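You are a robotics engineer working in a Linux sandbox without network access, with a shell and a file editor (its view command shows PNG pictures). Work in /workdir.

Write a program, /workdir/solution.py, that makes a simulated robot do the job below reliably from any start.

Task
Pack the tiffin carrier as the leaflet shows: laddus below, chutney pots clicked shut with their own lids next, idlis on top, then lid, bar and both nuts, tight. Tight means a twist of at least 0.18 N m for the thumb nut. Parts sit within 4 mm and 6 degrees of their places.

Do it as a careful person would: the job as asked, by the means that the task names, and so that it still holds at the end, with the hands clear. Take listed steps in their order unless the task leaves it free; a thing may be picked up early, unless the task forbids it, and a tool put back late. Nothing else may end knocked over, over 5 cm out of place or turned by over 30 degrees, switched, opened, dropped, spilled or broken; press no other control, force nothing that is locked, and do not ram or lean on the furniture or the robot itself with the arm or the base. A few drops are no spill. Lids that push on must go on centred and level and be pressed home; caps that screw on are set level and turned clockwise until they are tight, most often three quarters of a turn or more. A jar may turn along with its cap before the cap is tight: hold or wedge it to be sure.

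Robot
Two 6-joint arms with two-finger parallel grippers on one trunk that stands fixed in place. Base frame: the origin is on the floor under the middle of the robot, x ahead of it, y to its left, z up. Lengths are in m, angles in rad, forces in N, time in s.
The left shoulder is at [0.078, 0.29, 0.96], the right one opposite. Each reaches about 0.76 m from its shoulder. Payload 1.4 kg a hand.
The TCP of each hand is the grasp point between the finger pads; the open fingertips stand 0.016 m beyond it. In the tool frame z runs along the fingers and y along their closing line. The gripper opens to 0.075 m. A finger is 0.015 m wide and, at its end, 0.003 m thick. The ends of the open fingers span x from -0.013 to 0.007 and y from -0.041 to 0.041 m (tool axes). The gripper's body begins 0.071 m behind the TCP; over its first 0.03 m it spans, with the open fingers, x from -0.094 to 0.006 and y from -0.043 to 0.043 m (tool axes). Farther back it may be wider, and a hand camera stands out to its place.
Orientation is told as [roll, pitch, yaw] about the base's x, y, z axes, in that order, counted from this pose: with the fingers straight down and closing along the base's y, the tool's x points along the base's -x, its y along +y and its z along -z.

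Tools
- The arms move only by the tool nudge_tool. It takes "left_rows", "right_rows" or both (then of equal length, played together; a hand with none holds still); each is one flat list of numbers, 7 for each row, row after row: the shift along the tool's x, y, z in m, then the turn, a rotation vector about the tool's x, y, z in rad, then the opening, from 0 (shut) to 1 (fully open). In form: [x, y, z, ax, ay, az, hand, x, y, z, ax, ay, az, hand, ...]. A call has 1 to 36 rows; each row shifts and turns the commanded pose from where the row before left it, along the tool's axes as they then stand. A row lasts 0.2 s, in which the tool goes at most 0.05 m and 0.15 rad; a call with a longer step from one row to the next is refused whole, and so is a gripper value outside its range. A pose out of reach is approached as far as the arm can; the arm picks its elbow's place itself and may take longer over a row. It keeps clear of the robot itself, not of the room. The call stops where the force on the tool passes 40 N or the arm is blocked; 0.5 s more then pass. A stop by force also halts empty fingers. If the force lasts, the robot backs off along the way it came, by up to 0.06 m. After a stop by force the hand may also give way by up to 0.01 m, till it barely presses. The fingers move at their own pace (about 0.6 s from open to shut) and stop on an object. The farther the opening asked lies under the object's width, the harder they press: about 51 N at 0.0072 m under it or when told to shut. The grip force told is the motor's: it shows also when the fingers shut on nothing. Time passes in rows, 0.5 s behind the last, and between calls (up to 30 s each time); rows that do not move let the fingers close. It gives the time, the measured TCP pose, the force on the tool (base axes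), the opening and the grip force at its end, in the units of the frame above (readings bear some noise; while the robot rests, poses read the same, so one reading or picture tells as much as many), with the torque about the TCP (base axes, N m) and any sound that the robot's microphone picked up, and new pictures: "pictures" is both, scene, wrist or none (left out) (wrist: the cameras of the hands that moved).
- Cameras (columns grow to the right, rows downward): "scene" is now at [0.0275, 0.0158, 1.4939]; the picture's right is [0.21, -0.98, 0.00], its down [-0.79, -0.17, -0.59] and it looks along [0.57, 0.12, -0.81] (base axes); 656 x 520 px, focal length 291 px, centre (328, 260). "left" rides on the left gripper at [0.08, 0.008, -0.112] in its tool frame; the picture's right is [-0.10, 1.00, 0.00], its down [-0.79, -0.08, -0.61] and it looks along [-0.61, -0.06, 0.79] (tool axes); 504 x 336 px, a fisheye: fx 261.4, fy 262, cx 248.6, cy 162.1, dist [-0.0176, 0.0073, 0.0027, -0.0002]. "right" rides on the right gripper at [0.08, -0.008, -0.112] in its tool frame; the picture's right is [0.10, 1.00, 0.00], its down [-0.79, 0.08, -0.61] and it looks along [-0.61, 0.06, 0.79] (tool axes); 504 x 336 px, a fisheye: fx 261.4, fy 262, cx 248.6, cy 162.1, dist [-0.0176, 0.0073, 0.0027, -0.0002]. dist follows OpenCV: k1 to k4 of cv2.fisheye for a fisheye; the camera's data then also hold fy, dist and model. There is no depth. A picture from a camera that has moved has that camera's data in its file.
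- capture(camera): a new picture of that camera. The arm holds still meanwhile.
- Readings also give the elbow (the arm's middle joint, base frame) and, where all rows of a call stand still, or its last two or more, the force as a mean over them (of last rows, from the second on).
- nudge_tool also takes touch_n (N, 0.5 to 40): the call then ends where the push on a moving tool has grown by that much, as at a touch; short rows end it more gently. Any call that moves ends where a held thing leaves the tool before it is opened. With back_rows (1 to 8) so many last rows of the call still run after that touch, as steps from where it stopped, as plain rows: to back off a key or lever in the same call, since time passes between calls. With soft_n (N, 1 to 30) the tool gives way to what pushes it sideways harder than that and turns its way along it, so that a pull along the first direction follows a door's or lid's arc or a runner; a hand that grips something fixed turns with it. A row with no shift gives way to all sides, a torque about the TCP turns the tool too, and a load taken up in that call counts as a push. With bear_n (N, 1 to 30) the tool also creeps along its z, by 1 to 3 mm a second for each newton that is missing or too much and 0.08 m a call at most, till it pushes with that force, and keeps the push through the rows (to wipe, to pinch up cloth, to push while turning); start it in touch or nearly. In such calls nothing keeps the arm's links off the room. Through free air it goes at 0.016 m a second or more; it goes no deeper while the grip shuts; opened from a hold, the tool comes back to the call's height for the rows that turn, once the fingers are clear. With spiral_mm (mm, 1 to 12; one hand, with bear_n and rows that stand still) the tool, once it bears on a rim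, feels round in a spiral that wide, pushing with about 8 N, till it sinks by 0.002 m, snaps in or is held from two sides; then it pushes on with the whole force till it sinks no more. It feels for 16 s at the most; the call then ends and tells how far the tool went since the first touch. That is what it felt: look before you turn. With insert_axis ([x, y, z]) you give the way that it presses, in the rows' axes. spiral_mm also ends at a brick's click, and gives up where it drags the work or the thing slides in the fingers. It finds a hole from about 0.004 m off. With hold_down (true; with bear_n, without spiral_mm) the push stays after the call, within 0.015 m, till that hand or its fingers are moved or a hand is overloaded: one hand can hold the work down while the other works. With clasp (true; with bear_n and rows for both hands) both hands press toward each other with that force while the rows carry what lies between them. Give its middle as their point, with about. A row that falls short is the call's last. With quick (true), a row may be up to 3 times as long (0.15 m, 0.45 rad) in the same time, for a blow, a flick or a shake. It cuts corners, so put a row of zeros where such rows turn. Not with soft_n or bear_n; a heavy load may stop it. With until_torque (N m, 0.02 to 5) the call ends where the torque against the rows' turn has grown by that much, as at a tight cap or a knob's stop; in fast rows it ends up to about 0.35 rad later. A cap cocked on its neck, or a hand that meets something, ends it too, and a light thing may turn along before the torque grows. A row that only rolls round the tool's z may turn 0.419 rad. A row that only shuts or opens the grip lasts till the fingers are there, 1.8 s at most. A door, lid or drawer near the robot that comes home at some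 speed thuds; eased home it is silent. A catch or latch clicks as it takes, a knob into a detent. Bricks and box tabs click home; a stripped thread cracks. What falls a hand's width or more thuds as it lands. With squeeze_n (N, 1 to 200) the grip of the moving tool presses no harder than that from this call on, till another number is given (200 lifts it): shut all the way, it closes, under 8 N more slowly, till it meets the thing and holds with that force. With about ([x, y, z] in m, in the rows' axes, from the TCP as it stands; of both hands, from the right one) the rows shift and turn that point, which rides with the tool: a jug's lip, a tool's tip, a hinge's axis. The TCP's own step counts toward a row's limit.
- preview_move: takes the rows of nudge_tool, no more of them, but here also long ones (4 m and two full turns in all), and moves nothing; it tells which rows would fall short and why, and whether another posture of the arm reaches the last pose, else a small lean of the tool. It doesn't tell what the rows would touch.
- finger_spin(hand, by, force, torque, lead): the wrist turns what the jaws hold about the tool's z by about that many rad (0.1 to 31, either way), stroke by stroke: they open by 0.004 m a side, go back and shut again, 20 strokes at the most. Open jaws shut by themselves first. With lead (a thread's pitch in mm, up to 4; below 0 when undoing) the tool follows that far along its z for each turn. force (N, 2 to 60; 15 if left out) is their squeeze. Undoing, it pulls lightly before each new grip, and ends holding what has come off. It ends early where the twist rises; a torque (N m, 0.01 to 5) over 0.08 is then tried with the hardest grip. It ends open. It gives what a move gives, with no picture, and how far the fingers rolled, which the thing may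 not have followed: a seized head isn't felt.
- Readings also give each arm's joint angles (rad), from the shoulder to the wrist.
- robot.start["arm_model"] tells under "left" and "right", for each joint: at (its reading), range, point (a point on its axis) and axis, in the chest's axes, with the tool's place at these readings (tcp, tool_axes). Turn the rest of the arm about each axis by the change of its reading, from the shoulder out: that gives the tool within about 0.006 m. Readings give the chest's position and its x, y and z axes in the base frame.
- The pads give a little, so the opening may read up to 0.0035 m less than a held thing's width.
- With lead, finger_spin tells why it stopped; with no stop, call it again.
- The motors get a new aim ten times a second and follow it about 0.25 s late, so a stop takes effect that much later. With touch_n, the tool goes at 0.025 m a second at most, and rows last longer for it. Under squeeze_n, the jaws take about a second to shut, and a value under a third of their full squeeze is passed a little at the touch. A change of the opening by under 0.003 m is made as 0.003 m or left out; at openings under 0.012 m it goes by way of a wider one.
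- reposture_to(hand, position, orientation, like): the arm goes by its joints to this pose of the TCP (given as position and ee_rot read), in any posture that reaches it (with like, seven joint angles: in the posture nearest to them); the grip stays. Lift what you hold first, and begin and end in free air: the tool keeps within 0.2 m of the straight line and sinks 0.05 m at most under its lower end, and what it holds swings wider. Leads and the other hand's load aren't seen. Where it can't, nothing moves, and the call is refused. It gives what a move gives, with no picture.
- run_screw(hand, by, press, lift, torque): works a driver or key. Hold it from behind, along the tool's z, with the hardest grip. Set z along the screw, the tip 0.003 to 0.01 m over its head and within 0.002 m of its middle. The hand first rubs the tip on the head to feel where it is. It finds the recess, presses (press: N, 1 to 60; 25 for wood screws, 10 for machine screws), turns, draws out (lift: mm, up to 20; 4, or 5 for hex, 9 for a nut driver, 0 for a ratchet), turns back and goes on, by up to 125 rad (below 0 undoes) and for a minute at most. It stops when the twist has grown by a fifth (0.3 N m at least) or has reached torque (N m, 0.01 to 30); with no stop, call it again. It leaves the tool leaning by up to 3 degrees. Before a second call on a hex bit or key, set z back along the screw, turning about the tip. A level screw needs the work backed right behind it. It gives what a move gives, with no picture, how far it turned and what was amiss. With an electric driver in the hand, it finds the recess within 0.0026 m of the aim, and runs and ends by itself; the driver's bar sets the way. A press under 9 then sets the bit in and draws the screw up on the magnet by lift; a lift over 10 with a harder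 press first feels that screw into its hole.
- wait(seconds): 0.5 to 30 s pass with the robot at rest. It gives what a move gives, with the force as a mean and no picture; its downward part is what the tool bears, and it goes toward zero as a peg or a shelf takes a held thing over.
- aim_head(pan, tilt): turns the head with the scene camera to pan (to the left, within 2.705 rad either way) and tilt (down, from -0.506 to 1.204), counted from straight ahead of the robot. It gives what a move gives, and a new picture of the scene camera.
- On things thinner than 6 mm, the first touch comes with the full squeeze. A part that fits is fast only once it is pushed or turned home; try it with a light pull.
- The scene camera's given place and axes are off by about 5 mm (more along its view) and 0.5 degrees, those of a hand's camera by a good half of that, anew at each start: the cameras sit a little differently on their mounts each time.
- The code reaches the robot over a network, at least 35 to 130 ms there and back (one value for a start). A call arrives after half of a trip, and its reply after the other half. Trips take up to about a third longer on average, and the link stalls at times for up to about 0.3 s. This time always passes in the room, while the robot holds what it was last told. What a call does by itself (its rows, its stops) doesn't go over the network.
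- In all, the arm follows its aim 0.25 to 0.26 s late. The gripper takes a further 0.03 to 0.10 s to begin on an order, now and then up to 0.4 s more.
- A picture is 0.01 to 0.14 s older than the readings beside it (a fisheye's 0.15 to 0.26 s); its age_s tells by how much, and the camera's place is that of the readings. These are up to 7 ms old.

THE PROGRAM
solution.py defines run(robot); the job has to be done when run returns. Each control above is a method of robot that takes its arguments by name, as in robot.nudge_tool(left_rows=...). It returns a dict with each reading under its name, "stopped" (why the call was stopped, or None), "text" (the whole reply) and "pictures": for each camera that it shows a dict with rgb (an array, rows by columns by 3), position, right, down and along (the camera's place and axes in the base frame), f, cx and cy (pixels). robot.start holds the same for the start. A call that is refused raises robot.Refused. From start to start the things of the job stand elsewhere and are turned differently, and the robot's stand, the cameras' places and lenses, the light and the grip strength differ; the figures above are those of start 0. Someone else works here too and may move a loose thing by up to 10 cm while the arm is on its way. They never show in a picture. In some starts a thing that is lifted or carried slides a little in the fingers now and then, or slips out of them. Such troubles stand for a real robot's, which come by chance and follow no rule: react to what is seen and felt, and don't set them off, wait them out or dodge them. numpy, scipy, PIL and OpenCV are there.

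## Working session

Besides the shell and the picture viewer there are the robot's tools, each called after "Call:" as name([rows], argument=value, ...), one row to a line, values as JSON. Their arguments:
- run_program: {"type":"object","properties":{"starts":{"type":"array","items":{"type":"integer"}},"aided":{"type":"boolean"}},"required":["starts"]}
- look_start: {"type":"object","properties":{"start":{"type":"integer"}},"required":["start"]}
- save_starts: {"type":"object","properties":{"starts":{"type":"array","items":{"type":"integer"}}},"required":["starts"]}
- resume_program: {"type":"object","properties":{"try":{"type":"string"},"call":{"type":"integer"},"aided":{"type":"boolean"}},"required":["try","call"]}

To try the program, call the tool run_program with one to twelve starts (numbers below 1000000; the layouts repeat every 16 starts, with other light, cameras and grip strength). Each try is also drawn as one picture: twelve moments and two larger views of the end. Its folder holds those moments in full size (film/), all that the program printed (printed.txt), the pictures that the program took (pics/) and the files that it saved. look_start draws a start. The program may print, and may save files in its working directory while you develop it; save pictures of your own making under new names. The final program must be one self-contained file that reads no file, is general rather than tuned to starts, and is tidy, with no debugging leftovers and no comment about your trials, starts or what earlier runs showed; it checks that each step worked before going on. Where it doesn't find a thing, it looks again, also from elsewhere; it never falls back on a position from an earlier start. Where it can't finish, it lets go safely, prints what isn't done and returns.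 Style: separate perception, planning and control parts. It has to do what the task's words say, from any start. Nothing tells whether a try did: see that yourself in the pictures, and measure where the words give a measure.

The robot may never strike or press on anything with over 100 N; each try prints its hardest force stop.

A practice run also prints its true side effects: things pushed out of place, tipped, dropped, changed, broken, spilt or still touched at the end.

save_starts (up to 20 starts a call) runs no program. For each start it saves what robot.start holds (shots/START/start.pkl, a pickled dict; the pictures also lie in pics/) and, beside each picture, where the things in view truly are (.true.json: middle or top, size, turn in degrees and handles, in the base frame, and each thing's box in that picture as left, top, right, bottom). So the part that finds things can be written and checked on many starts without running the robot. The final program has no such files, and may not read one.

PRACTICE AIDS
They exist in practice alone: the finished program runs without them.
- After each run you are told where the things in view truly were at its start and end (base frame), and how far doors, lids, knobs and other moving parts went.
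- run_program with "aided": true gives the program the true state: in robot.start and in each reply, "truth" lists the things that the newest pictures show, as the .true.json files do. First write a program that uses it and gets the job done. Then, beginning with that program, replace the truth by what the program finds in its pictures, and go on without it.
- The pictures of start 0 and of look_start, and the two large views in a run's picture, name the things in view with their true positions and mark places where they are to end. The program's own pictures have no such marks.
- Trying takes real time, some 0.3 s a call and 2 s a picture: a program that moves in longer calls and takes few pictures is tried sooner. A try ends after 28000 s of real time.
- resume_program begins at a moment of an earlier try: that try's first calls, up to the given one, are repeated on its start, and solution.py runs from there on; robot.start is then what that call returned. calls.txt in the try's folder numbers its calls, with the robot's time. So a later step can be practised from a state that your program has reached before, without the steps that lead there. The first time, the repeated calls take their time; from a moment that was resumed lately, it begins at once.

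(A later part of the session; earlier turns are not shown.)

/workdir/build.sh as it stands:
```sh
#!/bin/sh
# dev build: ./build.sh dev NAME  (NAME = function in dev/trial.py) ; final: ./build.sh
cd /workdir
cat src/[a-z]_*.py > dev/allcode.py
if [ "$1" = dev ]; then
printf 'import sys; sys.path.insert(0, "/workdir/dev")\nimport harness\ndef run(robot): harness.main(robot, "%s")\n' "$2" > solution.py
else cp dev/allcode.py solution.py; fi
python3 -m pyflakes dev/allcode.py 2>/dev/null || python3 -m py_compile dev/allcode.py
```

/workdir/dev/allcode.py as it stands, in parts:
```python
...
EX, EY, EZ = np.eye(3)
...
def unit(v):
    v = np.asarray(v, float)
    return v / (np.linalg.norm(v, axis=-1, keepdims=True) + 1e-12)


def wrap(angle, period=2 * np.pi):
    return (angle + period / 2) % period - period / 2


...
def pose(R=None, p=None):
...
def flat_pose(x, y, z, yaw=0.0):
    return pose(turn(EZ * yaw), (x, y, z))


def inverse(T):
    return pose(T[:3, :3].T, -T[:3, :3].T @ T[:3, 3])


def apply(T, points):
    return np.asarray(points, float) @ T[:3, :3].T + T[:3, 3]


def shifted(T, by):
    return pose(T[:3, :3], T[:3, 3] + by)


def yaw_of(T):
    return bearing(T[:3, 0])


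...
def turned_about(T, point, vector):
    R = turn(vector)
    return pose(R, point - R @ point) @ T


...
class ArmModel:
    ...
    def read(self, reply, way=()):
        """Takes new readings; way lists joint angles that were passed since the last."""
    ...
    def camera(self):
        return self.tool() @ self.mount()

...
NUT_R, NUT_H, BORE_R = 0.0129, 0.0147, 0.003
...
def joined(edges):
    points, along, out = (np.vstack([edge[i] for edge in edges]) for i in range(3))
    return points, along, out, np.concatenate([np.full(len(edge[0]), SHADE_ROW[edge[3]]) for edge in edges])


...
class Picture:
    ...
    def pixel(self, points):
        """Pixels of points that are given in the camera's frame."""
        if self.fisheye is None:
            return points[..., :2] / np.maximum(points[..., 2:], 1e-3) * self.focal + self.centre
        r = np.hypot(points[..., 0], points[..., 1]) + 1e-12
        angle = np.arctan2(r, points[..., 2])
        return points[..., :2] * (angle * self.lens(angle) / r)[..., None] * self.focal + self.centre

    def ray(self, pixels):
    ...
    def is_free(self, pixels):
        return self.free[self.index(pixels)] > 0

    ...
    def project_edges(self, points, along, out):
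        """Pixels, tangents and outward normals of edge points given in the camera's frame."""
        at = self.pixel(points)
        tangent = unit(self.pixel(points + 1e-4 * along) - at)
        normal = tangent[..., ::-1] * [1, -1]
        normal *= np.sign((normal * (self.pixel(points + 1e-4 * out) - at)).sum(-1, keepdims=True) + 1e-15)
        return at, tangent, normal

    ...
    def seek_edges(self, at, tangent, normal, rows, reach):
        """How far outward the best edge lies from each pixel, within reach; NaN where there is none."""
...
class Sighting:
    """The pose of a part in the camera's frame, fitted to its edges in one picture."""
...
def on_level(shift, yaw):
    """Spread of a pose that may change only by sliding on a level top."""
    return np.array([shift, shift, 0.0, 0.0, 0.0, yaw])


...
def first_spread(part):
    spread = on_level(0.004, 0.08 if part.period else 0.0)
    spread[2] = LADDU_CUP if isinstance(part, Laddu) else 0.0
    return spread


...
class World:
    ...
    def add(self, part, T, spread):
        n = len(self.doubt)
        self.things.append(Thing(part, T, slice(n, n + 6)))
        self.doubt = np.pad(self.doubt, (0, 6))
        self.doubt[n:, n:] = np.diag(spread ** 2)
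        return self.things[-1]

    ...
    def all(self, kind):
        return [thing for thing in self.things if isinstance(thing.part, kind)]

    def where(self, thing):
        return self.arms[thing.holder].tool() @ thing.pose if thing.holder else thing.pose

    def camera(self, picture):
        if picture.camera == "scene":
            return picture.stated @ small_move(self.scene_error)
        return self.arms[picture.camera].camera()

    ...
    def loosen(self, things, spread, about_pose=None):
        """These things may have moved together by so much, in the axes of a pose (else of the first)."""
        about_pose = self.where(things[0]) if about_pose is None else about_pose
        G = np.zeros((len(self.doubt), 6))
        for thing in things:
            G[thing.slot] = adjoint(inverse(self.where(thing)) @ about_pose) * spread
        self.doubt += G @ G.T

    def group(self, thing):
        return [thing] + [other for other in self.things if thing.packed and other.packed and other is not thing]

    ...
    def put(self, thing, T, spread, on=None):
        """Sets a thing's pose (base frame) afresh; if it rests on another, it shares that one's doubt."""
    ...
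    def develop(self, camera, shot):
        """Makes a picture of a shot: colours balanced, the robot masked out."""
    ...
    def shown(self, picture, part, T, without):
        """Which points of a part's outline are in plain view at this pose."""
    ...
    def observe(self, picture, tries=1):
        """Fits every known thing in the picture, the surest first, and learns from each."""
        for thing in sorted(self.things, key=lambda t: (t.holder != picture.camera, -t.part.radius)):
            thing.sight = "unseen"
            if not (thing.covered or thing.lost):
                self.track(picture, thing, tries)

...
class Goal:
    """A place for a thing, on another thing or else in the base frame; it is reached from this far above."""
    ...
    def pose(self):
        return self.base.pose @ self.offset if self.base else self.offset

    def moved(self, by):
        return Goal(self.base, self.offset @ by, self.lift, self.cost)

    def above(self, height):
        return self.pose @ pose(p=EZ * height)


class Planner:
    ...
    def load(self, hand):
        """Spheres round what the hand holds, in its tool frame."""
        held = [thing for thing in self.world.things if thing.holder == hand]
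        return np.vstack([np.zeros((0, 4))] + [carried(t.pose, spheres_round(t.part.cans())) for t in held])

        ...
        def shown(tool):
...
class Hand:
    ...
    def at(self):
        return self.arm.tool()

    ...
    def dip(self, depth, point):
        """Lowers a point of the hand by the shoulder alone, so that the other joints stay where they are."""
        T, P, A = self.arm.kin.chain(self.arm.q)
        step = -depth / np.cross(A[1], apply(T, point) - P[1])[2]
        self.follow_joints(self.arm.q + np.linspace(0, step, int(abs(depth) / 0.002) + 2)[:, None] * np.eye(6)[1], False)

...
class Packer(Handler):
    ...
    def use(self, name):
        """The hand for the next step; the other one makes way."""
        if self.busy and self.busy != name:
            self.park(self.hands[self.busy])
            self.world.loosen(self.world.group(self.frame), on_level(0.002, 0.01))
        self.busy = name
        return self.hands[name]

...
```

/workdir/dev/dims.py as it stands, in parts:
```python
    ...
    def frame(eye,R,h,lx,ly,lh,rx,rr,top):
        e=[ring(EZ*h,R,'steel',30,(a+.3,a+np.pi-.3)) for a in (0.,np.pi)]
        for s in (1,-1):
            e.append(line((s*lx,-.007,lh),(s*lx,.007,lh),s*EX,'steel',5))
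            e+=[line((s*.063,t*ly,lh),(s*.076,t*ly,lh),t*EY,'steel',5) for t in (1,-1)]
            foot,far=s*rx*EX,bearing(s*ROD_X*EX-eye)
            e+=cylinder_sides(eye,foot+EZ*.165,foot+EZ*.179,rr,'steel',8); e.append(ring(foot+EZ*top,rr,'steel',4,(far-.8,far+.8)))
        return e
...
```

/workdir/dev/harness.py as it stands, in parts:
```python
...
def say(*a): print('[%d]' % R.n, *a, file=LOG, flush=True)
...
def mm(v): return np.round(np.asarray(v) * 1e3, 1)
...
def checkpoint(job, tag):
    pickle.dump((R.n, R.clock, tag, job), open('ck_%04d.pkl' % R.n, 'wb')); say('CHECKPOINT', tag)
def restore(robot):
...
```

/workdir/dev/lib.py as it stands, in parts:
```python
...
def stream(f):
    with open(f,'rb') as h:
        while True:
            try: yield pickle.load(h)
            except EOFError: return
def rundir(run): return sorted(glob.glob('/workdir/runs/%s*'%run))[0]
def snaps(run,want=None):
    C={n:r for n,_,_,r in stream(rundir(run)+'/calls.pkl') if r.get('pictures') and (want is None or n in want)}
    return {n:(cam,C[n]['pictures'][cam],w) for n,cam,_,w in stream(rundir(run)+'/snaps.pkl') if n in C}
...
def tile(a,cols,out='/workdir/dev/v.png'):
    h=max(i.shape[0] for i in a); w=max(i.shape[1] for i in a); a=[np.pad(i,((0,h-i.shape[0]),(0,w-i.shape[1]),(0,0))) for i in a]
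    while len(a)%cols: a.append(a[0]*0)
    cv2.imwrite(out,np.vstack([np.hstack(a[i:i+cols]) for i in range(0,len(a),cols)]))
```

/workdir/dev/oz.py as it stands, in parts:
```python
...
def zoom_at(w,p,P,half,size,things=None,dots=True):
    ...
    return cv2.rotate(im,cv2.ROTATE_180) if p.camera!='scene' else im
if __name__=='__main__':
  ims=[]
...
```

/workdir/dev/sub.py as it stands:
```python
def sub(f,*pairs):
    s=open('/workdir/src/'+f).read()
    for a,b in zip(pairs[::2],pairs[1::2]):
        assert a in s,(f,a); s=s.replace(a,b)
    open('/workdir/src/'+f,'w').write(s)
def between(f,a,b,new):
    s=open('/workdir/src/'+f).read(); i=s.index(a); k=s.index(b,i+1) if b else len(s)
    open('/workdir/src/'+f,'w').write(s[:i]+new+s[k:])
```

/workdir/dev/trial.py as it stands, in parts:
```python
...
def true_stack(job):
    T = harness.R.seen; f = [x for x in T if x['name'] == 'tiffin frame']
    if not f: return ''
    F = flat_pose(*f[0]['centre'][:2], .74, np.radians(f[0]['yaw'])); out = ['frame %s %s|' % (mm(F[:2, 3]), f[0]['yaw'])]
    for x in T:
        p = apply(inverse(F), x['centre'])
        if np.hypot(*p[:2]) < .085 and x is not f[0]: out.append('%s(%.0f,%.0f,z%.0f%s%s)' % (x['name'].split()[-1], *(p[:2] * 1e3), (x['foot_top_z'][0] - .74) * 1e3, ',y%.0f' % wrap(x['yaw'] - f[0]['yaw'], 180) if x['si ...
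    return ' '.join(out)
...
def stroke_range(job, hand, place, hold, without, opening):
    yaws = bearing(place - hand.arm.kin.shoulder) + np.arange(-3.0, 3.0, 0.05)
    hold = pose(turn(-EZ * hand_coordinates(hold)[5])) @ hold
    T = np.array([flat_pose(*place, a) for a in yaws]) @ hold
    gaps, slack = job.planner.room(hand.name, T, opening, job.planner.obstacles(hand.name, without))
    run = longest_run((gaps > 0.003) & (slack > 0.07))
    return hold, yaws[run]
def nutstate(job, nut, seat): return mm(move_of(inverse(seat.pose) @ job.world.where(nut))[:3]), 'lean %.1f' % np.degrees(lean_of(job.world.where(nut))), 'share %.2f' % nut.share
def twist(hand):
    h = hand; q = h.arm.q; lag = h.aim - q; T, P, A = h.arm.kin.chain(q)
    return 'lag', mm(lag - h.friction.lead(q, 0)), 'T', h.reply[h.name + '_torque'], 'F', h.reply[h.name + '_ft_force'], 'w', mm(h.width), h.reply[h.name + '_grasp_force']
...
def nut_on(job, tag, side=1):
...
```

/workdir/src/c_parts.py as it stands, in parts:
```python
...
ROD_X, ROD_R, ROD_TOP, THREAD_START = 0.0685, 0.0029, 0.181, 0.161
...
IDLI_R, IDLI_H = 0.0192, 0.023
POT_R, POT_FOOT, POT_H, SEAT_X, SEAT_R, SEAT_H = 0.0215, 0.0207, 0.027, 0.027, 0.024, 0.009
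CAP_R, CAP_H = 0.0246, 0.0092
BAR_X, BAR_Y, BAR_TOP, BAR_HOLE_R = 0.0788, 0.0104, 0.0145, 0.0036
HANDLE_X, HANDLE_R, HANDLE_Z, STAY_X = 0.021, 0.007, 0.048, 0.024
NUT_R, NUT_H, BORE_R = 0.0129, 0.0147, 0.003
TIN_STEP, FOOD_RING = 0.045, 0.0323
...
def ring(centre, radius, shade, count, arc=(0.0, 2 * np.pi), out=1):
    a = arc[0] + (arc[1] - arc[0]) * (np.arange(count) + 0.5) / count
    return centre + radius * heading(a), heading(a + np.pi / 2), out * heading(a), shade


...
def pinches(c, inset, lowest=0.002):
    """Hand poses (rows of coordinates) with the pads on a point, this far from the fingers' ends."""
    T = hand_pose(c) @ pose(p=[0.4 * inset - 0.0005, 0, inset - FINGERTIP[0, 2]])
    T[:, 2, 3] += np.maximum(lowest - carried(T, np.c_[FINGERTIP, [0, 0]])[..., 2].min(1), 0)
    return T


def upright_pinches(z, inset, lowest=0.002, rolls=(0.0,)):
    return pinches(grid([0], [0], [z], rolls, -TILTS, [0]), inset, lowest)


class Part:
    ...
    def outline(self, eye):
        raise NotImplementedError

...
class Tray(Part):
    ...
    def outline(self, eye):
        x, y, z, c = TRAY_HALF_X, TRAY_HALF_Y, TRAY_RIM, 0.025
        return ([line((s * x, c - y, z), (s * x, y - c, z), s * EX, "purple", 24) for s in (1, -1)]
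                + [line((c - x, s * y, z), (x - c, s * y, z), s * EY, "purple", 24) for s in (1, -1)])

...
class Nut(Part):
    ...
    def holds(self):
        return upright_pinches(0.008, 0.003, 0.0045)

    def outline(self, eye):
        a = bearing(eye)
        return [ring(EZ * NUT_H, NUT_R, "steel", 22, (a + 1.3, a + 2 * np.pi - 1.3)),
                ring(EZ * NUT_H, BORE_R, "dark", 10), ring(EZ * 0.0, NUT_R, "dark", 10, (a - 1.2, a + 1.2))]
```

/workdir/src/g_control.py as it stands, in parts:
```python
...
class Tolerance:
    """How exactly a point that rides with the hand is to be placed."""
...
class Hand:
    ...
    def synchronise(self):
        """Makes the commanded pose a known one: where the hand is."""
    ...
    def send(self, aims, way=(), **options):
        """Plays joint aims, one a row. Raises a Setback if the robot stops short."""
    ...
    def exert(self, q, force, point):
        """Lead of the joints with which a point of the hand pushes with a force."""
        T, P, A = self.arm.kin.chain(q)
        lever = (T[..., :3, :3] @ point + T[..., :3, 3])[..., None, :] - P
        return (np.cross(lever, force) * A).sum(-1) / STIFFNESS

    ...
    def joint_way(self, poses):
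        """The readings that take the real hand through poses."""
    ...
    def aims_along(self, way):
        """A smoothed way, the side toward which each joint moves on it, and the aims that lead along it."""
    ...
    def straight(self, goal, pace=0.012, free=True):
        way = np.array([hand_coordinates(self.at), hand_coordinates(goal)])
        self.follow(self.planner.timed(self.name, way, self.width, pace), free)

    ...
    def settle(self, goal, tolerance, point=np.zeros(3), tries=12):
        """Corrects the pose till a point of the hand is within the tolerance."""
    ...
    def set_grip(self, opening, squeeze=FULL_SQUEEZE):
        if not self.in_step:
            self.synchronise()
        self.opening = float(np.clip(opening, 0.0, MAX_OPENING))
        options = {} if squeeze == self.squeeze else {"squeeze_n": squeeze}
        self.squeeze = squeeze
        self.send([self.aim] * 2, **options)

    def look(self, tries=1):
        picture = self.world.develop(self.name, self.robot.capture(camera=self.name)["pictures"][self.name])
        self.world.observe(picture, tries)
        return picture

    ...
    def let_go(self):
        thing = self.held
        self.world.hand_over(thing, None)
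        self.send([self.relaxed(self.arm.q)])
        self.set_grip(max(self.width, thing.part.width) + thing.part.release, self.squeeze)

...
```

```bash
cd /workdir; cut -c1-250 runs/018_start2/log.txt | grep -v "pulse \["
```

```text
[507]   move r 22 [ 629. -286.  798.] err [-0.3 -1.2 -3. ] 0.2deg dq [ -3.   2.   8. -10.  -3.  -5.] bend 0.66 F [9.4, -0.5, 0.2] w 39.5
[508] look r cam 1.0mm 0.09deg tra:100 nut:83 nut:93
[509]   move r 6 [ 628. -285.  765.] err [-1.5 -0.4 -1.9] 0.2deg dq [-1. -2. 12. -8. -1.  1.] bend 0.70 F [0.3, -0.1, -0.8] w 39.5
[510]   settle True 1 pulses [ 1.5  0.4  0.9 -1.  -2.6  1.4] -> [ 0.3  0.4  0.3 -2.6  2.6  0.8]
[511] look r cam 1.0mm 0.01deg tra:100 nut:64 nut:76
[513]   move r 7 [ 632. -286.  799.] err [ 2.  -1.   2.6] 0.4deg dq [ -2.   0. -10.   3.   1.   0.] bend 0.65 F [7.6, -0.1, -0.1] w 24.4
[514] look r cam 0.3mm 0.06deg tra:100 nut:86 nut:74(0.6,0.6)
[514] nut in hand [ 3.   0.1 22.1] tilt 0.51 w 24.4
[514] range [-102.4  212.6]
[515]   move r 29 [422. -76. 960.] err [ 2.6  0.8 -2. ] 0.6deg dq [ -1.  -2.  10. -20.   1.   6.] bend 0.77 F [-2.1, -0.1, -1.6] w 24.2
[516] look r cam 0.3mm 0.12deg tra:100 fra:68 bar:50 nut:71(0.1,0.3) lid:69
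[517]   settle True 1 pulses [-2.8 -1.   1.5  1.   4.6  7.2] -> [-0.6 -0.5 -3.1 -4.8 11.8  3.5]
[518]   move r 5 [420. -76. 947.] err [0.6 0.3 1.1] 0.2deg dq [ 0.  2. -8.  5.  0. -2.] bend 0.85 F [0.7, 1.0, -1.0] w 24.2
[519] look r cam 0.4mm 0.03deg tra:100 bar:50 nut:77(0.1,0.3) lid:64
[519]   settle True 0 pulses [-0.1 -0.2 -1.4 -1.4  7.1 -3.3] -> [-0.1 -0.2 -1.4 -1.4  7.1 -3.3]
[520] look r cam 0.0mm 0.01deg tra:100 nut:77(0.1,0.2) lid:68
[520] before dip [-0.2  0.3  4.8] lean 0.6 share 0.77
[520] CHECKPOINT ('hover', 1, array([-1. , -1. , -0.9, -0.9, -0.8, -0.8, -0.7, -0.7, -0.6, -0.6, -0.5, -0.5, -0.4, -0.4, -0.3, -0.3, -0.2, -0.2, -0.1, -0.1, -0. ,  0. ,  0.1,  0.1,  0.2,  0.2,  0.3,  0.3,  0.4,  0.4,  0.5,  0.5,  0.6,  0.6,  0.7,
        0.7,  0.8,  0.8,  0.9,  0.9,  1. ,  1. ,  1.1,  1.1,  1.2,  1.2,  1.3,  1.3,  1.4,  1.4,  1.5,  1.5,  1.6,  1.6,  1.7,  1.7,  1.8,  1.8,  1.9,  1.9,  2. ,  2. ,  2.1,  2.1]))
[521]   move r 6 [419. -76. 943.] err [ 0.2 -0.   3.6] 0.5deg dq [-0. -9. -0.  0. -0. -1.] bend 0.85 F [-3.6, -2.2, -0.4] w 24.2
[521] dip [-0.2 -0.1  0.4] lean 0.1 share 0.77
[522] look r cam 0.4mm 0.04deg tra:100 bar:52 nut:74(0.1,0.0) lid:72
[522] seen [-0.7  0.1  0.6] lean 0.1 share 0.74
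[523]   move r 6 [419. -74. 936.] err [0.2 2.1 0.6] 0.6deg dq [ 2.  0. -2. -2. -7. -3.] bend 0.84 F [-3.3, -1.0, -1.9] w 24.2
[523] dip [-2.2  1.  -6.8] lean 0.9 share 0.74
[524] look r cam 0.3mm 0.06deg tra:100 nut:71(0.1,0.1) lid:71
[524] seen [-2.4  1.4 -6.8] lean 0.8 share 0.71
[525]    turned -0.759 of -0.762 err [ 1.9  0.7 -0.1] lag [  8.5 -18.   33.3   3.9  25.1  18.7] T [0.11, 0.13, 0.14] F [7.8, 1.6, 3.1] w 24.2 51.8
[525] turn [-1.6  3.2 -6.8] lean 0.3 share 0.71
[526] look r cam 0.3mm 0.05deg bar:91 nut:74(0.1,0.1) lid:76
[526] seen [-1.9  3.  -7. ] lean 0.4 share 0.74
[527]    turned -0.761 of -0.762 err [ 2.  -0.9  0. ] lag [ 14.6 -14.6  31.   14.1  20.6  21.5] T [-0.05, 0.31, 0.18] F [9.9, 4.9, 3.4] w 24.2 51.8
[527] turn [ 0.1  3.9 -6.9] lean 0.6 share 0.74
[528] look r cam 0.3mm 0.05deg tra:100 bar:77 nut:68(0.1,0.1) lid:83
[528] seen [ 0.4  3.8 -7.2] lean 0.6 share 0.68
[529]    turned -0.773 of -0.762 err [ 0.3 -1.5 -1.1] lag [12.3 39.9 -2.  28.5  4.2  8.1] T [0.38, -0.17, 0.13] F [-6.0, -9.8, 0.6] w 24.2 52.0
[529] turn [ 1.7  3.  -8.2] lean 0.6 share 0.68
[530] look r cam 0.6mm 0.05deg tra:100 bar:79 nut:88 nut:55(0.2,0.1)
[530] seen [ 2.   3.4 -7.8] lean 0.6 share 0.55
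[531]    turned -0.769 of -0.762 err [-1.1 -1.6 -0.3] lag [ 13.4  48.9 -10.4   7.6   3.2   9.2] T [0.38, -0.05, 0.09] F [-3.4, -8.3, 1.3] w 24.2 52.0
[531] turn [ 2.5  1.5 -8. ] lean 0.9 share 0.55
[532] look r cam 1.5mm 0.13deg tra:100 bar:86 nut:96(0.4,0.1) lid:94
[532] seen [ 3.5  0.6 -7.3] lean 0.8 share 0.96
[532] CHECKPOINT ('turned', 1, array([-1. , -1. , -0.9, -0.9, -0.8, -0.8, -0.7, -0.7, -0.6, -0.6, -0.5, -0.5, -0.4, -0.4, -0.3, -0.3, -0.2, -0.2, -0.1, -0.1, -0. ,  0. ,  0.1,  0.1,  0.2,  0.2,  0.3,  0.3,  0.4,  0.4,  0.5,  0.5,  0.6,  0.6,  0.7,
        0.7,  0.8,  0.8,  0.9,  0.9,  1. ,  1. ,  1.1,  1.1,  1.2,  1.2,  1.3,  1.3,  1.4,  1.4,  1.5,  1.5,  1.6,  1.6,  1.7,  1.7,  1.8,  1.8,  1.9,  1.9,  2. ,  2. ,  2.1,  2.1]))
[533] pull 2 [ 4.7  0.5 -5.7] lean 0.8 share 0.96 lag [  1.9 -26.4 -18.5   1.6  31.7  -0.7] T [0.06, -0.08, -0.02] F [1.6, -0.6, -5.5] w 24.2 52.7
[534] pull 4 [ 5.   0.6 -5.3] lean 0.8 share 0.96 lag [ -0.1 -38.9 -25.7   2.9  43.5  -1.1] T [0.02, -0.01, -0.02] F [3.0, 2.5, -5.7] w 24.2 51.8
[535] pull 6 [ 5.   0.4 -5. ] lean 0.8 share 0.96 lag [ -0.2 -50.9 -29.4  -0.1  57.    1.1] T [0.03, -0.02, -0.03] F [-2.4, -2.0, -10.1] w 24.2 51.8
[536] look r cam 0.2mm 0.04deg tra:64 bar:57 nut:91(0.1,0.1)
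[536] seen [ 5.1  0.4 -5.2] lean 0.8 share 0.91
[536] frame [370. -20.] -47.0| tin(-1,1,z9,y0) tin(-1,1,z54,y0) tin(-0,1,z99,y0) lid(0,0,z144,y-1) laddu(-23,-21,z15) idli(23,-23,z105) laddu(-29,24,z12,t7) idli(-23,23,z105) laddu(22,23,z15,t1) idli(25,22,z105) laddu(22,-20,z15) idli(-24,-21,z105) p
```

```bash
cd /workdir && cat > dev/nz.py <<'E'
# usage: nz.py cols half size side z run:call:call  zoom at one rod at height z (mm); raw without dots if half<0
exec(open('/workdir/dev/oz.py').read().split("if __name__")[0])
ims=[]; cols,half,size,side,z=[float(a) for a in sys.argv[1:6]]
for spec in sys.argv[6:]:
    run,*ns=spec.split(':'); ns=list(map(int,ns)); S=snaps(run,ns)
    for n in ns:
        cam,shot,w=S[n]; p=w.develop(cam,shot); w.observe(p,2)
        im=zoom_at(w,p,apply(w.all(Frame)[0].pose,[side*ROD_X,0,z/1e3]),abs(half)/1e3,int(size),dots=half>0); cv2.putText(im,'%d'%n,(5,18),0,.55,(0,255,255),2); ims.append(im)
tile(ims,int(cols))
E
python3 dev/nz.py 4 30 370 1 178 018_start2:516:520:522:524:526:528:532:536
```

```text
(no output)
```

View /workdir/dev/v.png

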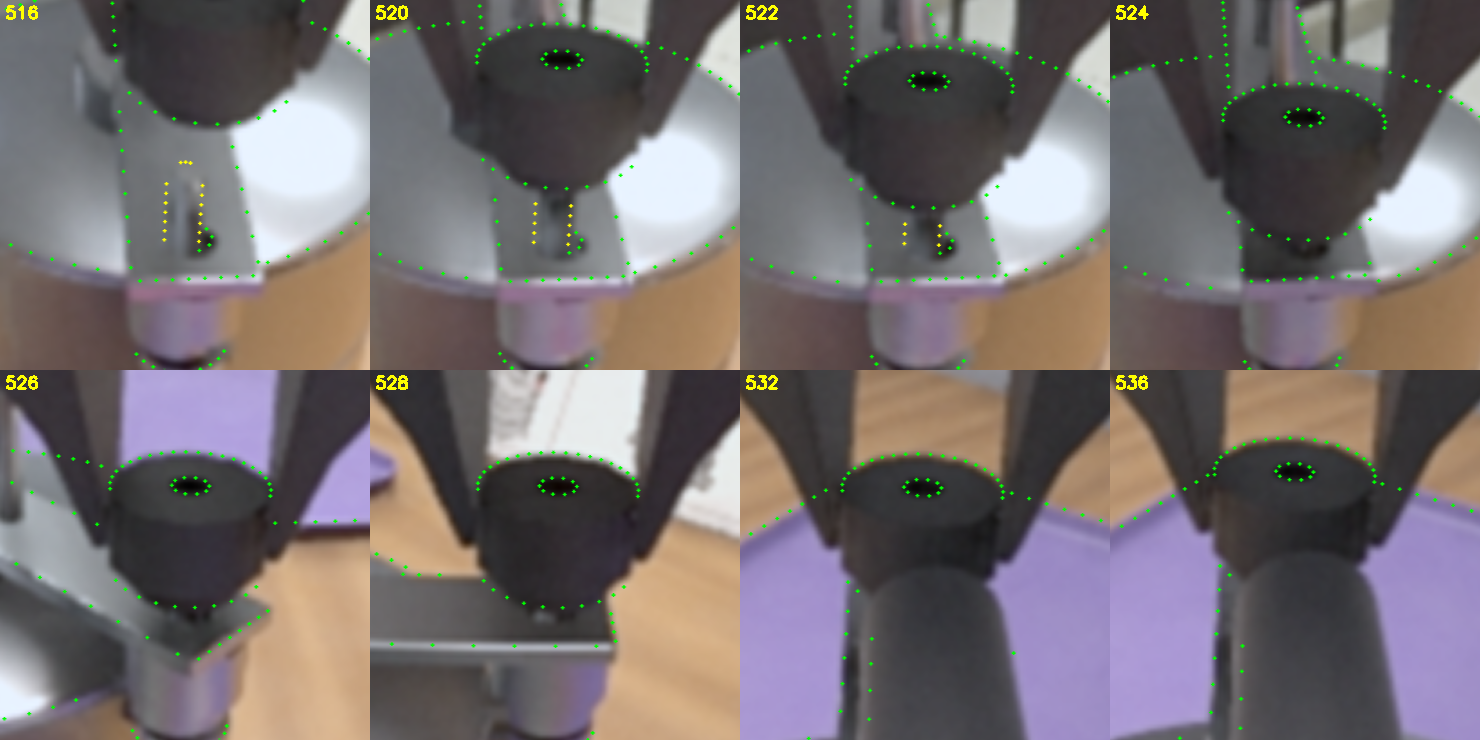

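```bash
cd /workdir && cat > dev/q.py <<'E'
exec(open('/workdir/dev/oz.py').read().split("if __name__")[0])
ims=[]
for run,ns in (('018_start2',[508,511,514]),('017_start2',[270,273,267])):
    S=snaps(run,ns)
    for n in ns:
        cam,shot,w=S[n]; p=w.develop(cam,shot); w.observe(p,2)
        for t in w.all(Nut)[:1 if n in (273,267) else 2]:
            im=zoom_at(w,p,apply(w.where(t),EZ*.007),.022,300,dots=True); cv2.putText(im,'%d'%n,(5,18),0,.55,(0,255,255),2); ims.append(im)
tile(ims,5)
import json
for f in sorted(glob.glob('/workdir/shots/*/pics/*right*.true.json'))[:40]:
    for x in json.load(open(f)) if isinstance(json.load(open(f)),list) else json.load(open(f)).get('things',[]):
        if 'nut' in x['name']: print(f[-40:],x); break
E
python3 dev/q.py | head -5; grep -rh "nut" runs/017_start2/printed.txt | head -3; python3 - <<'E'
exec(open('/workdir/dev/lib.py').read())
k=0
for run in ('018_start2','017_start2'):
  for n,_,_,r in stream(rundir(run)+'/calls.pkl'):
    for x in r.get('truth') or []:
        if 'nut' in x['name'] and k<8 and r.get('pictures'): print(run,n,x); k+=1
E
```

```text
(no output)
```

View /workdir/dev/v.png

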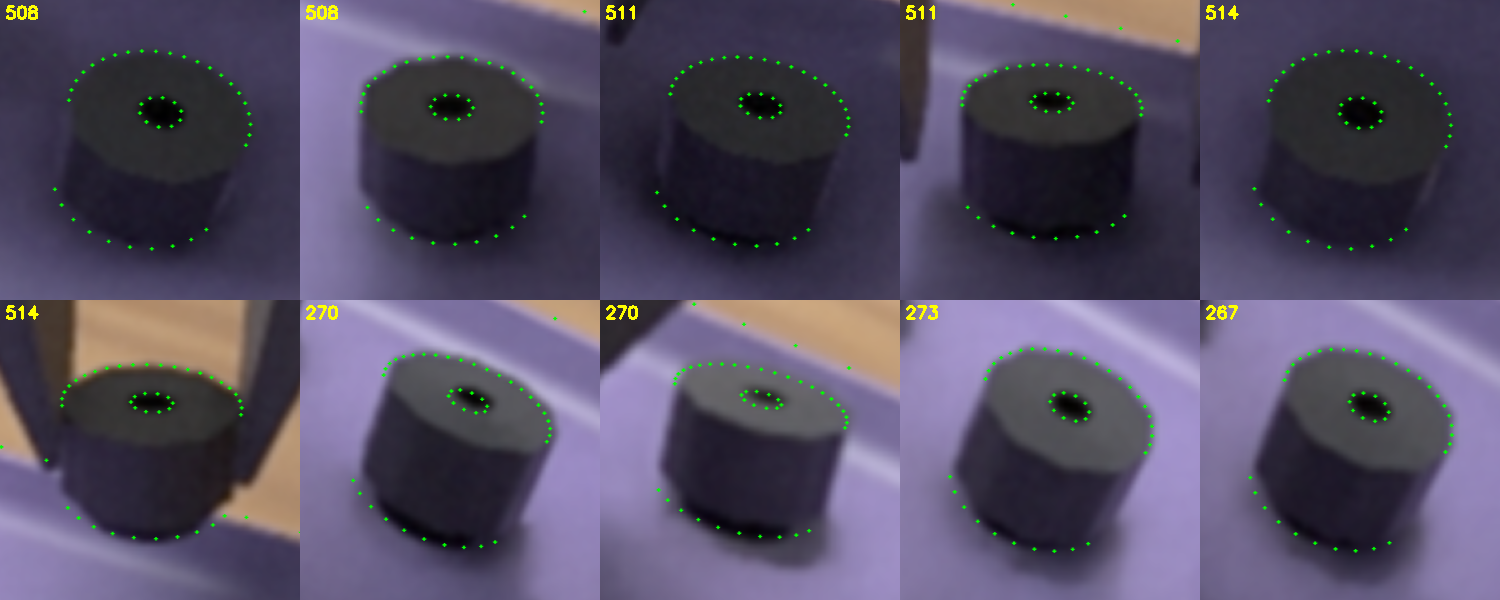

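```bash
cd /workdir && cat > dev/q.py <<'E'
exec(open('/workdir/dev/lib.py').read())
from scipy.optimize import least_squares
for run in ('017_start2','017_start3','017_start5','017_start8'):
    S=snaps(run); data={}; 
    for n,(cam,shot,w) in S.items():
        if cam!='right' or len(w.all(Nut))<2 or n<50: continue
        p=w.develop(cam,shot)
        nuts=w.all(Nut)
        for t in nuts: t.covered=True
        w.observe(p,1); C=w.camera(p)
        g=cv2.GaussianBlur(p.rgb.mean(2),(0,0),.6)
        for k,t in enumerate(nuts):
            P=apply(inverse(C),apply(t.pose,EZ*NUT_H)); d=np.linalg.norm(P); at=p.pixel(P)
            if d>.27 or P[2]<0 or not all(p.is_free(at+np.array(o)) for o in ((0,0),(8,0),(-8,0),(0,8),(0,-8))): continue
            u,v=np.round(at).astype(int); r=int(.0055*262/d); win=g[v-r:v+r+1,u-r:u+r+1]
            wt=np.maximum(np.median(win)-win-.3*(np.median(win)-win.min()),0)
            if np.median(win)-win.min()<8 or wt[[0,-1]].max()>0 or wt[:,[0,-1]].max()>0: continue
            cy,cx=ndimage.center_of_mass(wt)
            data.setdefault(k,[]).append((C[:3,3],C[:3,:3]@p.ray([u-r+cx,v-r+cy]),t.pose[:3,3]))
    for k,D in data.items():
        O,Rr=np.array([d[0] for d in D]),np.array([d[1] for d in D])
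        f=lambda x:np.cross(x-O,Rr).ravel()*1e3
        s=least_squares(f,D[-1][2]+EZ*.015,loss='soft_l1',f_scale=.5)
        print(run,k,len(D),'top z %.1f'%((s.x[2]-.744)*1e3),'xy off',((s.x-D[-1][2])[:2]*1e3).round(1),'rms %.2f'%np.sqrt(np.mean(s.fun**2)),'elev',np.degrees(np.arcsin(-Rr[:,2])).round()[[0,-1]],np.degrees(np.arcsin(-Rr[:,2])).std().round())
E
python3 dev/q.py
```

```text
017_start2 0 10 top z 16.9 xy off [-2.  -1.7] rms 0.08 elev [43. 41.] 4.0
017_start2 1 9 top z 16.6 xy off [-1.  -0.3] rms 0.15 elev [28. 34.] 6.0
017_start3 1 9 top z 17.1 xy off [-2.9 -0.4] rms 0.10 elev [49. 44.] 5.0
017_start3 0 7 top z 16.9 xy off [-2.5  1.1] rms 0.15 elev [39. 39.] 2.0
017_start5 1 4 top z 16.9 xy off [-2.2 -1.9] rms 0.07 elev [51. 41.] 7.0
017_start5 0 4 top z 16.8 xy off [-2.9  1.3] rms 0.64 elev [33. 39.] 3.0
017_start8 0 8 top z 17.0 xy off [-2.3  2.2] rms 0.15 elev [40. 35.] 2.0
017_start8 1 9 top z 16.9 xy off [-2.  -0.7] rms 0.07 elev [41. 40.] 5.0
```

```bash
cd /workdir && cat > dev/rings.py <<'E'
# fits x, y and each ring's z, r for things at rest, from all close views
exec(open('/workdir/dev/lib.py').read())
from scipy.optimize import least_squares
import collections
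def gather(run,kinds):
    S=snaps(run); data=collections.defaultdict(list); moved=set()
    for n,(cam,shot,w) in S.items():
        if cam!='right' or n<30: continue
        p=w.develop(cam,shot); ts=[t for t in w.things if isinstance(t.part,kinds) and not t.covered]
        for t in ts: t.covered=True
        w.observe(p,1); C=w.camera(p)
        for t in ts:
            if t.holder or t.packed: moved.add(t.slot.start)
            if t.slot.start in moved or np.linalg.norm(t.pose[:3,3]-C[:3,3])>.28: continue
            sh=w.shown(p,t.part,t.pose,[t])
            if sh.sum()<20: continue
            s=Sighting(p,t.part,inverse(C)@t.pose,np.diag(np.array([.003,.003,.002,.01,.01,0])**2),sh)
            if s.share<.6: continue
            T=s.pose; E=t.part.outline(inverse(T)[:3,3]); gi=np.concatenate([np.full(len(e[0]),i) for i,e in enumerate(E)])[sh]
            X,D,O,rows=(a[sh] for a in joined(E)); at,ta,no=p.project_edges(apply(T,X),D@T[:3,:3].T,O@T[:3,:3].T); off=p.seek_edges(at,ta,no,rows,2.5)
            ok=p.is_free(at)&~np.isnan(off); ray=p.ray(at[ok]+off[ok,None]*no[ok])@C[:3,:3].T
            data[(t.part.name,t.slot.start)].append((C[:3,3],ray,gi[ok],t.pose[:3,3],[(e[0][0,2],np.hypot(*e[0][0,:2])) for e in E]))
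    return data
def fit(D):
    P0=D[-1][3]; x0=np.r_[0,0,np.ravel(D[0][4])]*1e3
    def f(x):
        out=[]
        for o,ray,gi,_,_ in D:
            z,r=x[2+2*gi],x[3+2*gi]; o=(o-P0)*1e3; t=(z-o[2])/ray[:,2]; h=o[:2]+t[:,None]*ray[:,:2]-x[:2]; n=unit(h); d=np.linalg.norm(h,axis=1)-r
            k=np.abs(ray[:,2])/np.sqrt(ray[:,2]**2+(n*ray[:,:2]).sum(1)**2); out.append(d*k*262/t)
        return np.concatenate(out+[(x-x0)*.05])
    s=least_squares(f,x0,loss='cauchy',f_scale=.5); return s.x,np.median(np.abs(s.fun))
if __name__=='__main__':
  for run in sys.argv[2:]:
    for k,D in gather(run,eval(sys.argv[1])).items():
        x,m=fit(D); print(run,'%-14s'%k[0],len(D),'xy',x[:2].round(1),'z,r',x[2:].round(1),'%.2f'%m)
E
python3 - <<'E'
import sys; sys.path.insert(0,'/workdir/dev')
from sub import *
sub('c_parts.py','NUT_R, NUT_H, BORE_R = 0.0129, 0.0147, 0.003','NUT_R, NUT_H, BORE_R, COLLAR_R = 0.0127, 0.017, 0.003, 0.0105','ring(EZ * 0.0, NUT_R, "dark", 10, (a - 1.2, a + 1.2))','ring(EZ * 0.0, COLLAR_R, "dark", 8, (a - 0.6, a + 0.6))')
E
./build.sh dev nutA; python3 dev/rings.py "(Cap,Pot,Nut)" 017_start2 017_start3 017_start8 | sort -k2,3
```

```text
017_start2 green pot      7 xy [0.2 0.1] z,r [26.6 21.5 -0.4 20.8] 0.22
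017_start2 green pot lid  5 xy [-0.2 -0.2] z,r [ 9.7 24.7] 0.18
017_start3 green pot      4 xy [0.2 0.2] z,r [26.7 21.3  0.1 21. ] 0.18
017_start3 green pot lid  8 xy [-0.1 -0.1] z,r [ 9.6 24.7] 0.25
017_start8 green pot      4 xy [0.4 0. ] z,r [26.2 21.9  0.2 20.9] 0.18
017_start8 green pot lid  5 xy [-0.4 -0.1] z,r [ 9.8 24.7] 0.31
017_start3 nut            14 xy [-2.3  1.2] z,r [16.9 12.6 16.9  3.1 -1.3  9.3] 0.17
017_start3 nut            15 xy [-2.1 -0. ] z,r [16.8 12.7 16.9  3.2 -0.7 10.2] 0.17
017_start8 nut            15 xy [-1.7  2.7] z,r [17.  12.8 17.   3.3 -1.2  9.6] 0.20
017_start8 nut            15 xy [-2.4  2.3] z,r [17.1 12.8 17.1  3.3 -1.6  8.7] 0.18
017_start2 nut            18 xy [-1.2 -0.5] z,r [16.8 12.8 16.9  3.3 -2.2  8.9] 0.19
017_start2 nut            19 xy [-1.3 -0.4] z,r [16.8 12.8 16.9  3.3 -0.6 10.5] 0.16
017_start2 red pot        2 xy [0.6 0.7] z,r [25.6 21.5 -1.1 21.2] 0.09
017_start2 red pot lid    9 xy [-0.  -0.1] z,r [ 9.4 24.8] 0.24
017_start3 red pot        5 xy [ 0.1 -0.2] z,r [26.9 21.1  0.3 20.9] 0.14
017_start3 red pot lid    13 xy [ 0.1 -0.1] z,r [ 9.5 24.7] 0.18
017_start8 red pot        4 xy [0.1 0.1] z,r [27.  21.1 -0.2 20.9] 0.20
017_start8 red pot lid    12 xy [-0.3 -0.5] z,r [ 9.9 24.7] 0.24
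```

```bash
cd /workdir && python3 - <<'E'
import sys; sys.path.insert(0,'/workdir/dev')
from sub import *
sub('c_parts.py','0.0127, 0.017, 0.003, 0.0105','0.01275, 0.0169, 0.0033, 0.011','CAP_R, CAP_H = 0.0246, 0.0092','CAP_R, CAP_H = 0.0247, 0.0096','0.0215, 0.0207, 0.027, 0.027','0.0214, 0.0209, 0.0267, 0.027','upright_pinches(0.008, 0.003, 0.0045)','upright_pinches(0.010, 0.003, 0.0055)')
E
cat >> dev/trial.py <<'E'
def axial(hand, place):
    r = hand.reply; return r[hand.name + '_torque'][2] + np.cross(hand.at[:3, 3] - place, r[hand.name + '_ft_force'])[2]
def turn_by(hand, place, angle, push, pace=0.12, drop=0.0, **opt):
    T0 = hand.at; n = int(abs(angle) / pace) + 1
    s = np.r_[0.3, np.ones(n - 1), 0.5, 0.2]; s = np.cumsum(s) / s.sum()
    poses = [shifted(turned_about(T0, place, EZ * angle * t), -EZ * drop * t) for t in s]
    way, sides, aims = hand.aims_along(hand.joint_way(poses))
    aims = aims + hand.exert(way, -EZ * push, apply(inverse(T0), place)); ok = True
    try: hand.send(np.vstack([aims, aims[-1]]), way[:-4], **opt)
    except Stopped as e: ok = False
    say('   turned %.3f of %.3f' % (wrap(yaw_of(hand.at) - yaw_of(T0) - angle) + angle, angle), 'err', mm(apply(hand.at, apply(inverse(T0), place)) - place), 'ax %.2f' % axial(hand, place), *twist(hand))
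    return ok
def nutB(job, tag, side=1):
    w = job.world
    for n in w.all(Nut): w.put(n, n.pose, first_spread(n.part))
    nut_on(job, tag, side); _, side, yaws = pickle.load(open(sorted(glob.glob('ck_*'))[-1], 'rb'))[2]
    hand = job.use('right'); nut = hand.held; point = nut.pose[:3, 3]
    seat = Goal(job.frame, pose(p=[side * ROD_X, 0, ROD_TOP]), 0.02)
    hand.dip(0.016, point); say('dip', *nutstate(job, nut, seat)); job.look(hand); say('seen', *nutstate(job, nut, seat))
    turn_by(hand, w.where(nut)[:3, 3], -(yaws[-1] - yaws[0] - 0.1), 2.0); say('turn', *nutstate(job, nut, seat))
    z = w.where(nut)[2, 3] - seat.pose[2, 3]
    hand.let_go(); w.put(nut, seat.above(z), np.array([.001, .001, .001, .01, .01, 0]), job.frame); nut.packed = True
    job.look(hand); say('seen', *nutstate(job, nut, seat)); checkpoint(job, ('started', side))
    run_down(job, ('started', side))
def run_down(job, tag):
    side = tag[1]; w = job.world; hand = job.use('right'); nut = [n for n in w.all(Nut) if n.packed][-1]
    seat = Goal(job.frame, pose(p=[side * ROD_X, 0, ROD_TOP]), 0.02); opening = nut.part.width + 0.010
    hold = pinches(np.array([[0, 0, .011, 0, -.25, 0]]), .003, .006)[0]
    for k in range(24):
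        place = nut.pose[:3, 3]
        hold, yaws = stroke_range(job, hand, place, hold, [nut], opening)
        if not hand.in_step: hand.synchronise()
        hand.set_grip(opening, hand.squeeze)
        hand.straight(flat_pose(*place, yaws[-1]) @ hold, 0.04)
        w.loosen([nut], np.array([.0003, .0003, .0008, 0, 0, 0])); w.loosen(w.group(job.frame), on_level(.001, .01))
        job.look(hand); say('stroke', k, *nutstate(job, nut, seat), 'frame', mm(job.frame.pose[:2, 3]), '%.1f' % np.degrees(yaw_of(job.frame.pose)), 'true', true_stack(job)[:26])
        place = nut.pose[:3, 3]; hand.settle(flat_pose(*place, yaws[-1]) @ hold, Tolerance(.001, .002, .04, .1), apply(inverse(hold), np.zeros(3)), 3)
        checkpoint(job, ('stroke', side, k))
        hand.set_grip(0, 8)
        if not turn_by(hand, apply(hand.at, apply(inverse(hold), np.zeros(3))), -(yaws[-1] - yaws[0]), 0.0, until_torque=0.12):
            job.look(hand); say('after stop', *nutstate(job, nut, seat))
            if nutstate(job, nut, seat)[0][2] < -14: break
    hand.set_grip(opening, hand.squeeze); checkpoint(job, ('down', side))
E
sed -i "s/say('CHECKPOINT', tag)/say('CHECKPOINT', str(tag)[:30])/" dev/harness.py
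./build.sh dev nutB
```

```text
(no output)
```

Call:
resume_program(try="017_start2", call=506, aided=true)

```text
start 2: the program ran to its end; ended at 1995 s after 303 calls; force stops 0; side effects: none; picture: runs/019_start2/film.png
truly, at the start (base frame, m): tiffin frame middle [0.47, 0.076, 0.831], turned 45.0 degrees; divided tin middle [0.424, 0.318, 0.768], turned -50.0 degrees; pot tin middle [0.576, 0.462, 0.768], turned -40.0 degrees; divided tin middle [0.576, 0.318, 0.768], turned -48.0 degrees; tiffin lid middle [0.424, 0.462, 0.753], turned -42.0 degrees; laddu middle [0.382, -0.149, 0.763], turned -81.0 degrees; idli middle [0.454, -0.137, 0.755], turned -81.0 degrees; laddu middle [0.393, -0.22, 0.763], turned -81.0 degrees; idli middle [0.483, -0.22, 0.755], turned -85.0 degrees; laddu middle [0.405, -0.291, 0.763], turned -81.0 degrees; idli middle [0.477, -0.279, 0.755], turned -81.0 degrees; laddu middle [0.417, -0.362, 0.763], turned -81.0 degrees; idli middle [0.489, -0.35, 0.755], turned -81.0 degrees; chutney pot middle [0.526, -0.125, 0.757], turned -81.0 degrees; chutney pot middle [0.561, -0.339, 0.757], turned -81.0 degrees; carrying bar middle [0.607, -0.171, 0.772], turned -81.0 degrees
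truly, at the end (base frame, m): tiffin frame middle [0.368, -0.025, 0.831], turned -54.0 degrees; divided tin middle [0.369, -0.024, 0.773], turned -54.0 degrees; pot tin middle [0.368, -0.025, 0.818], turned -54.0 degrees; divided tin middle [0.369, -0.025, 0.863], turned -54.0 degrees; tiffin lid middle [0.369, -0.026, 0.894], turned -54.0 degrees; carrying bar middle [0.368, -0.025, 0.919], turned -54.0 degrees; thumb nut middle [0.408, -0.081, 0.916], turned -97.0 degrees; thumb nut middle [0.625, -0.335, 0.753], turned -81.0 degrees; purple parts tray middle [0.508, -0.238, 0.748], turned -81.0 degrees; purple parts tray middle [0.5, 0.39, 0.748], turned -90.0 degrees
restored /workdir/runs/017_start2/ck_0506.pkl 20
calls 809 clock 1994.5 real 1015 cpu 16
```

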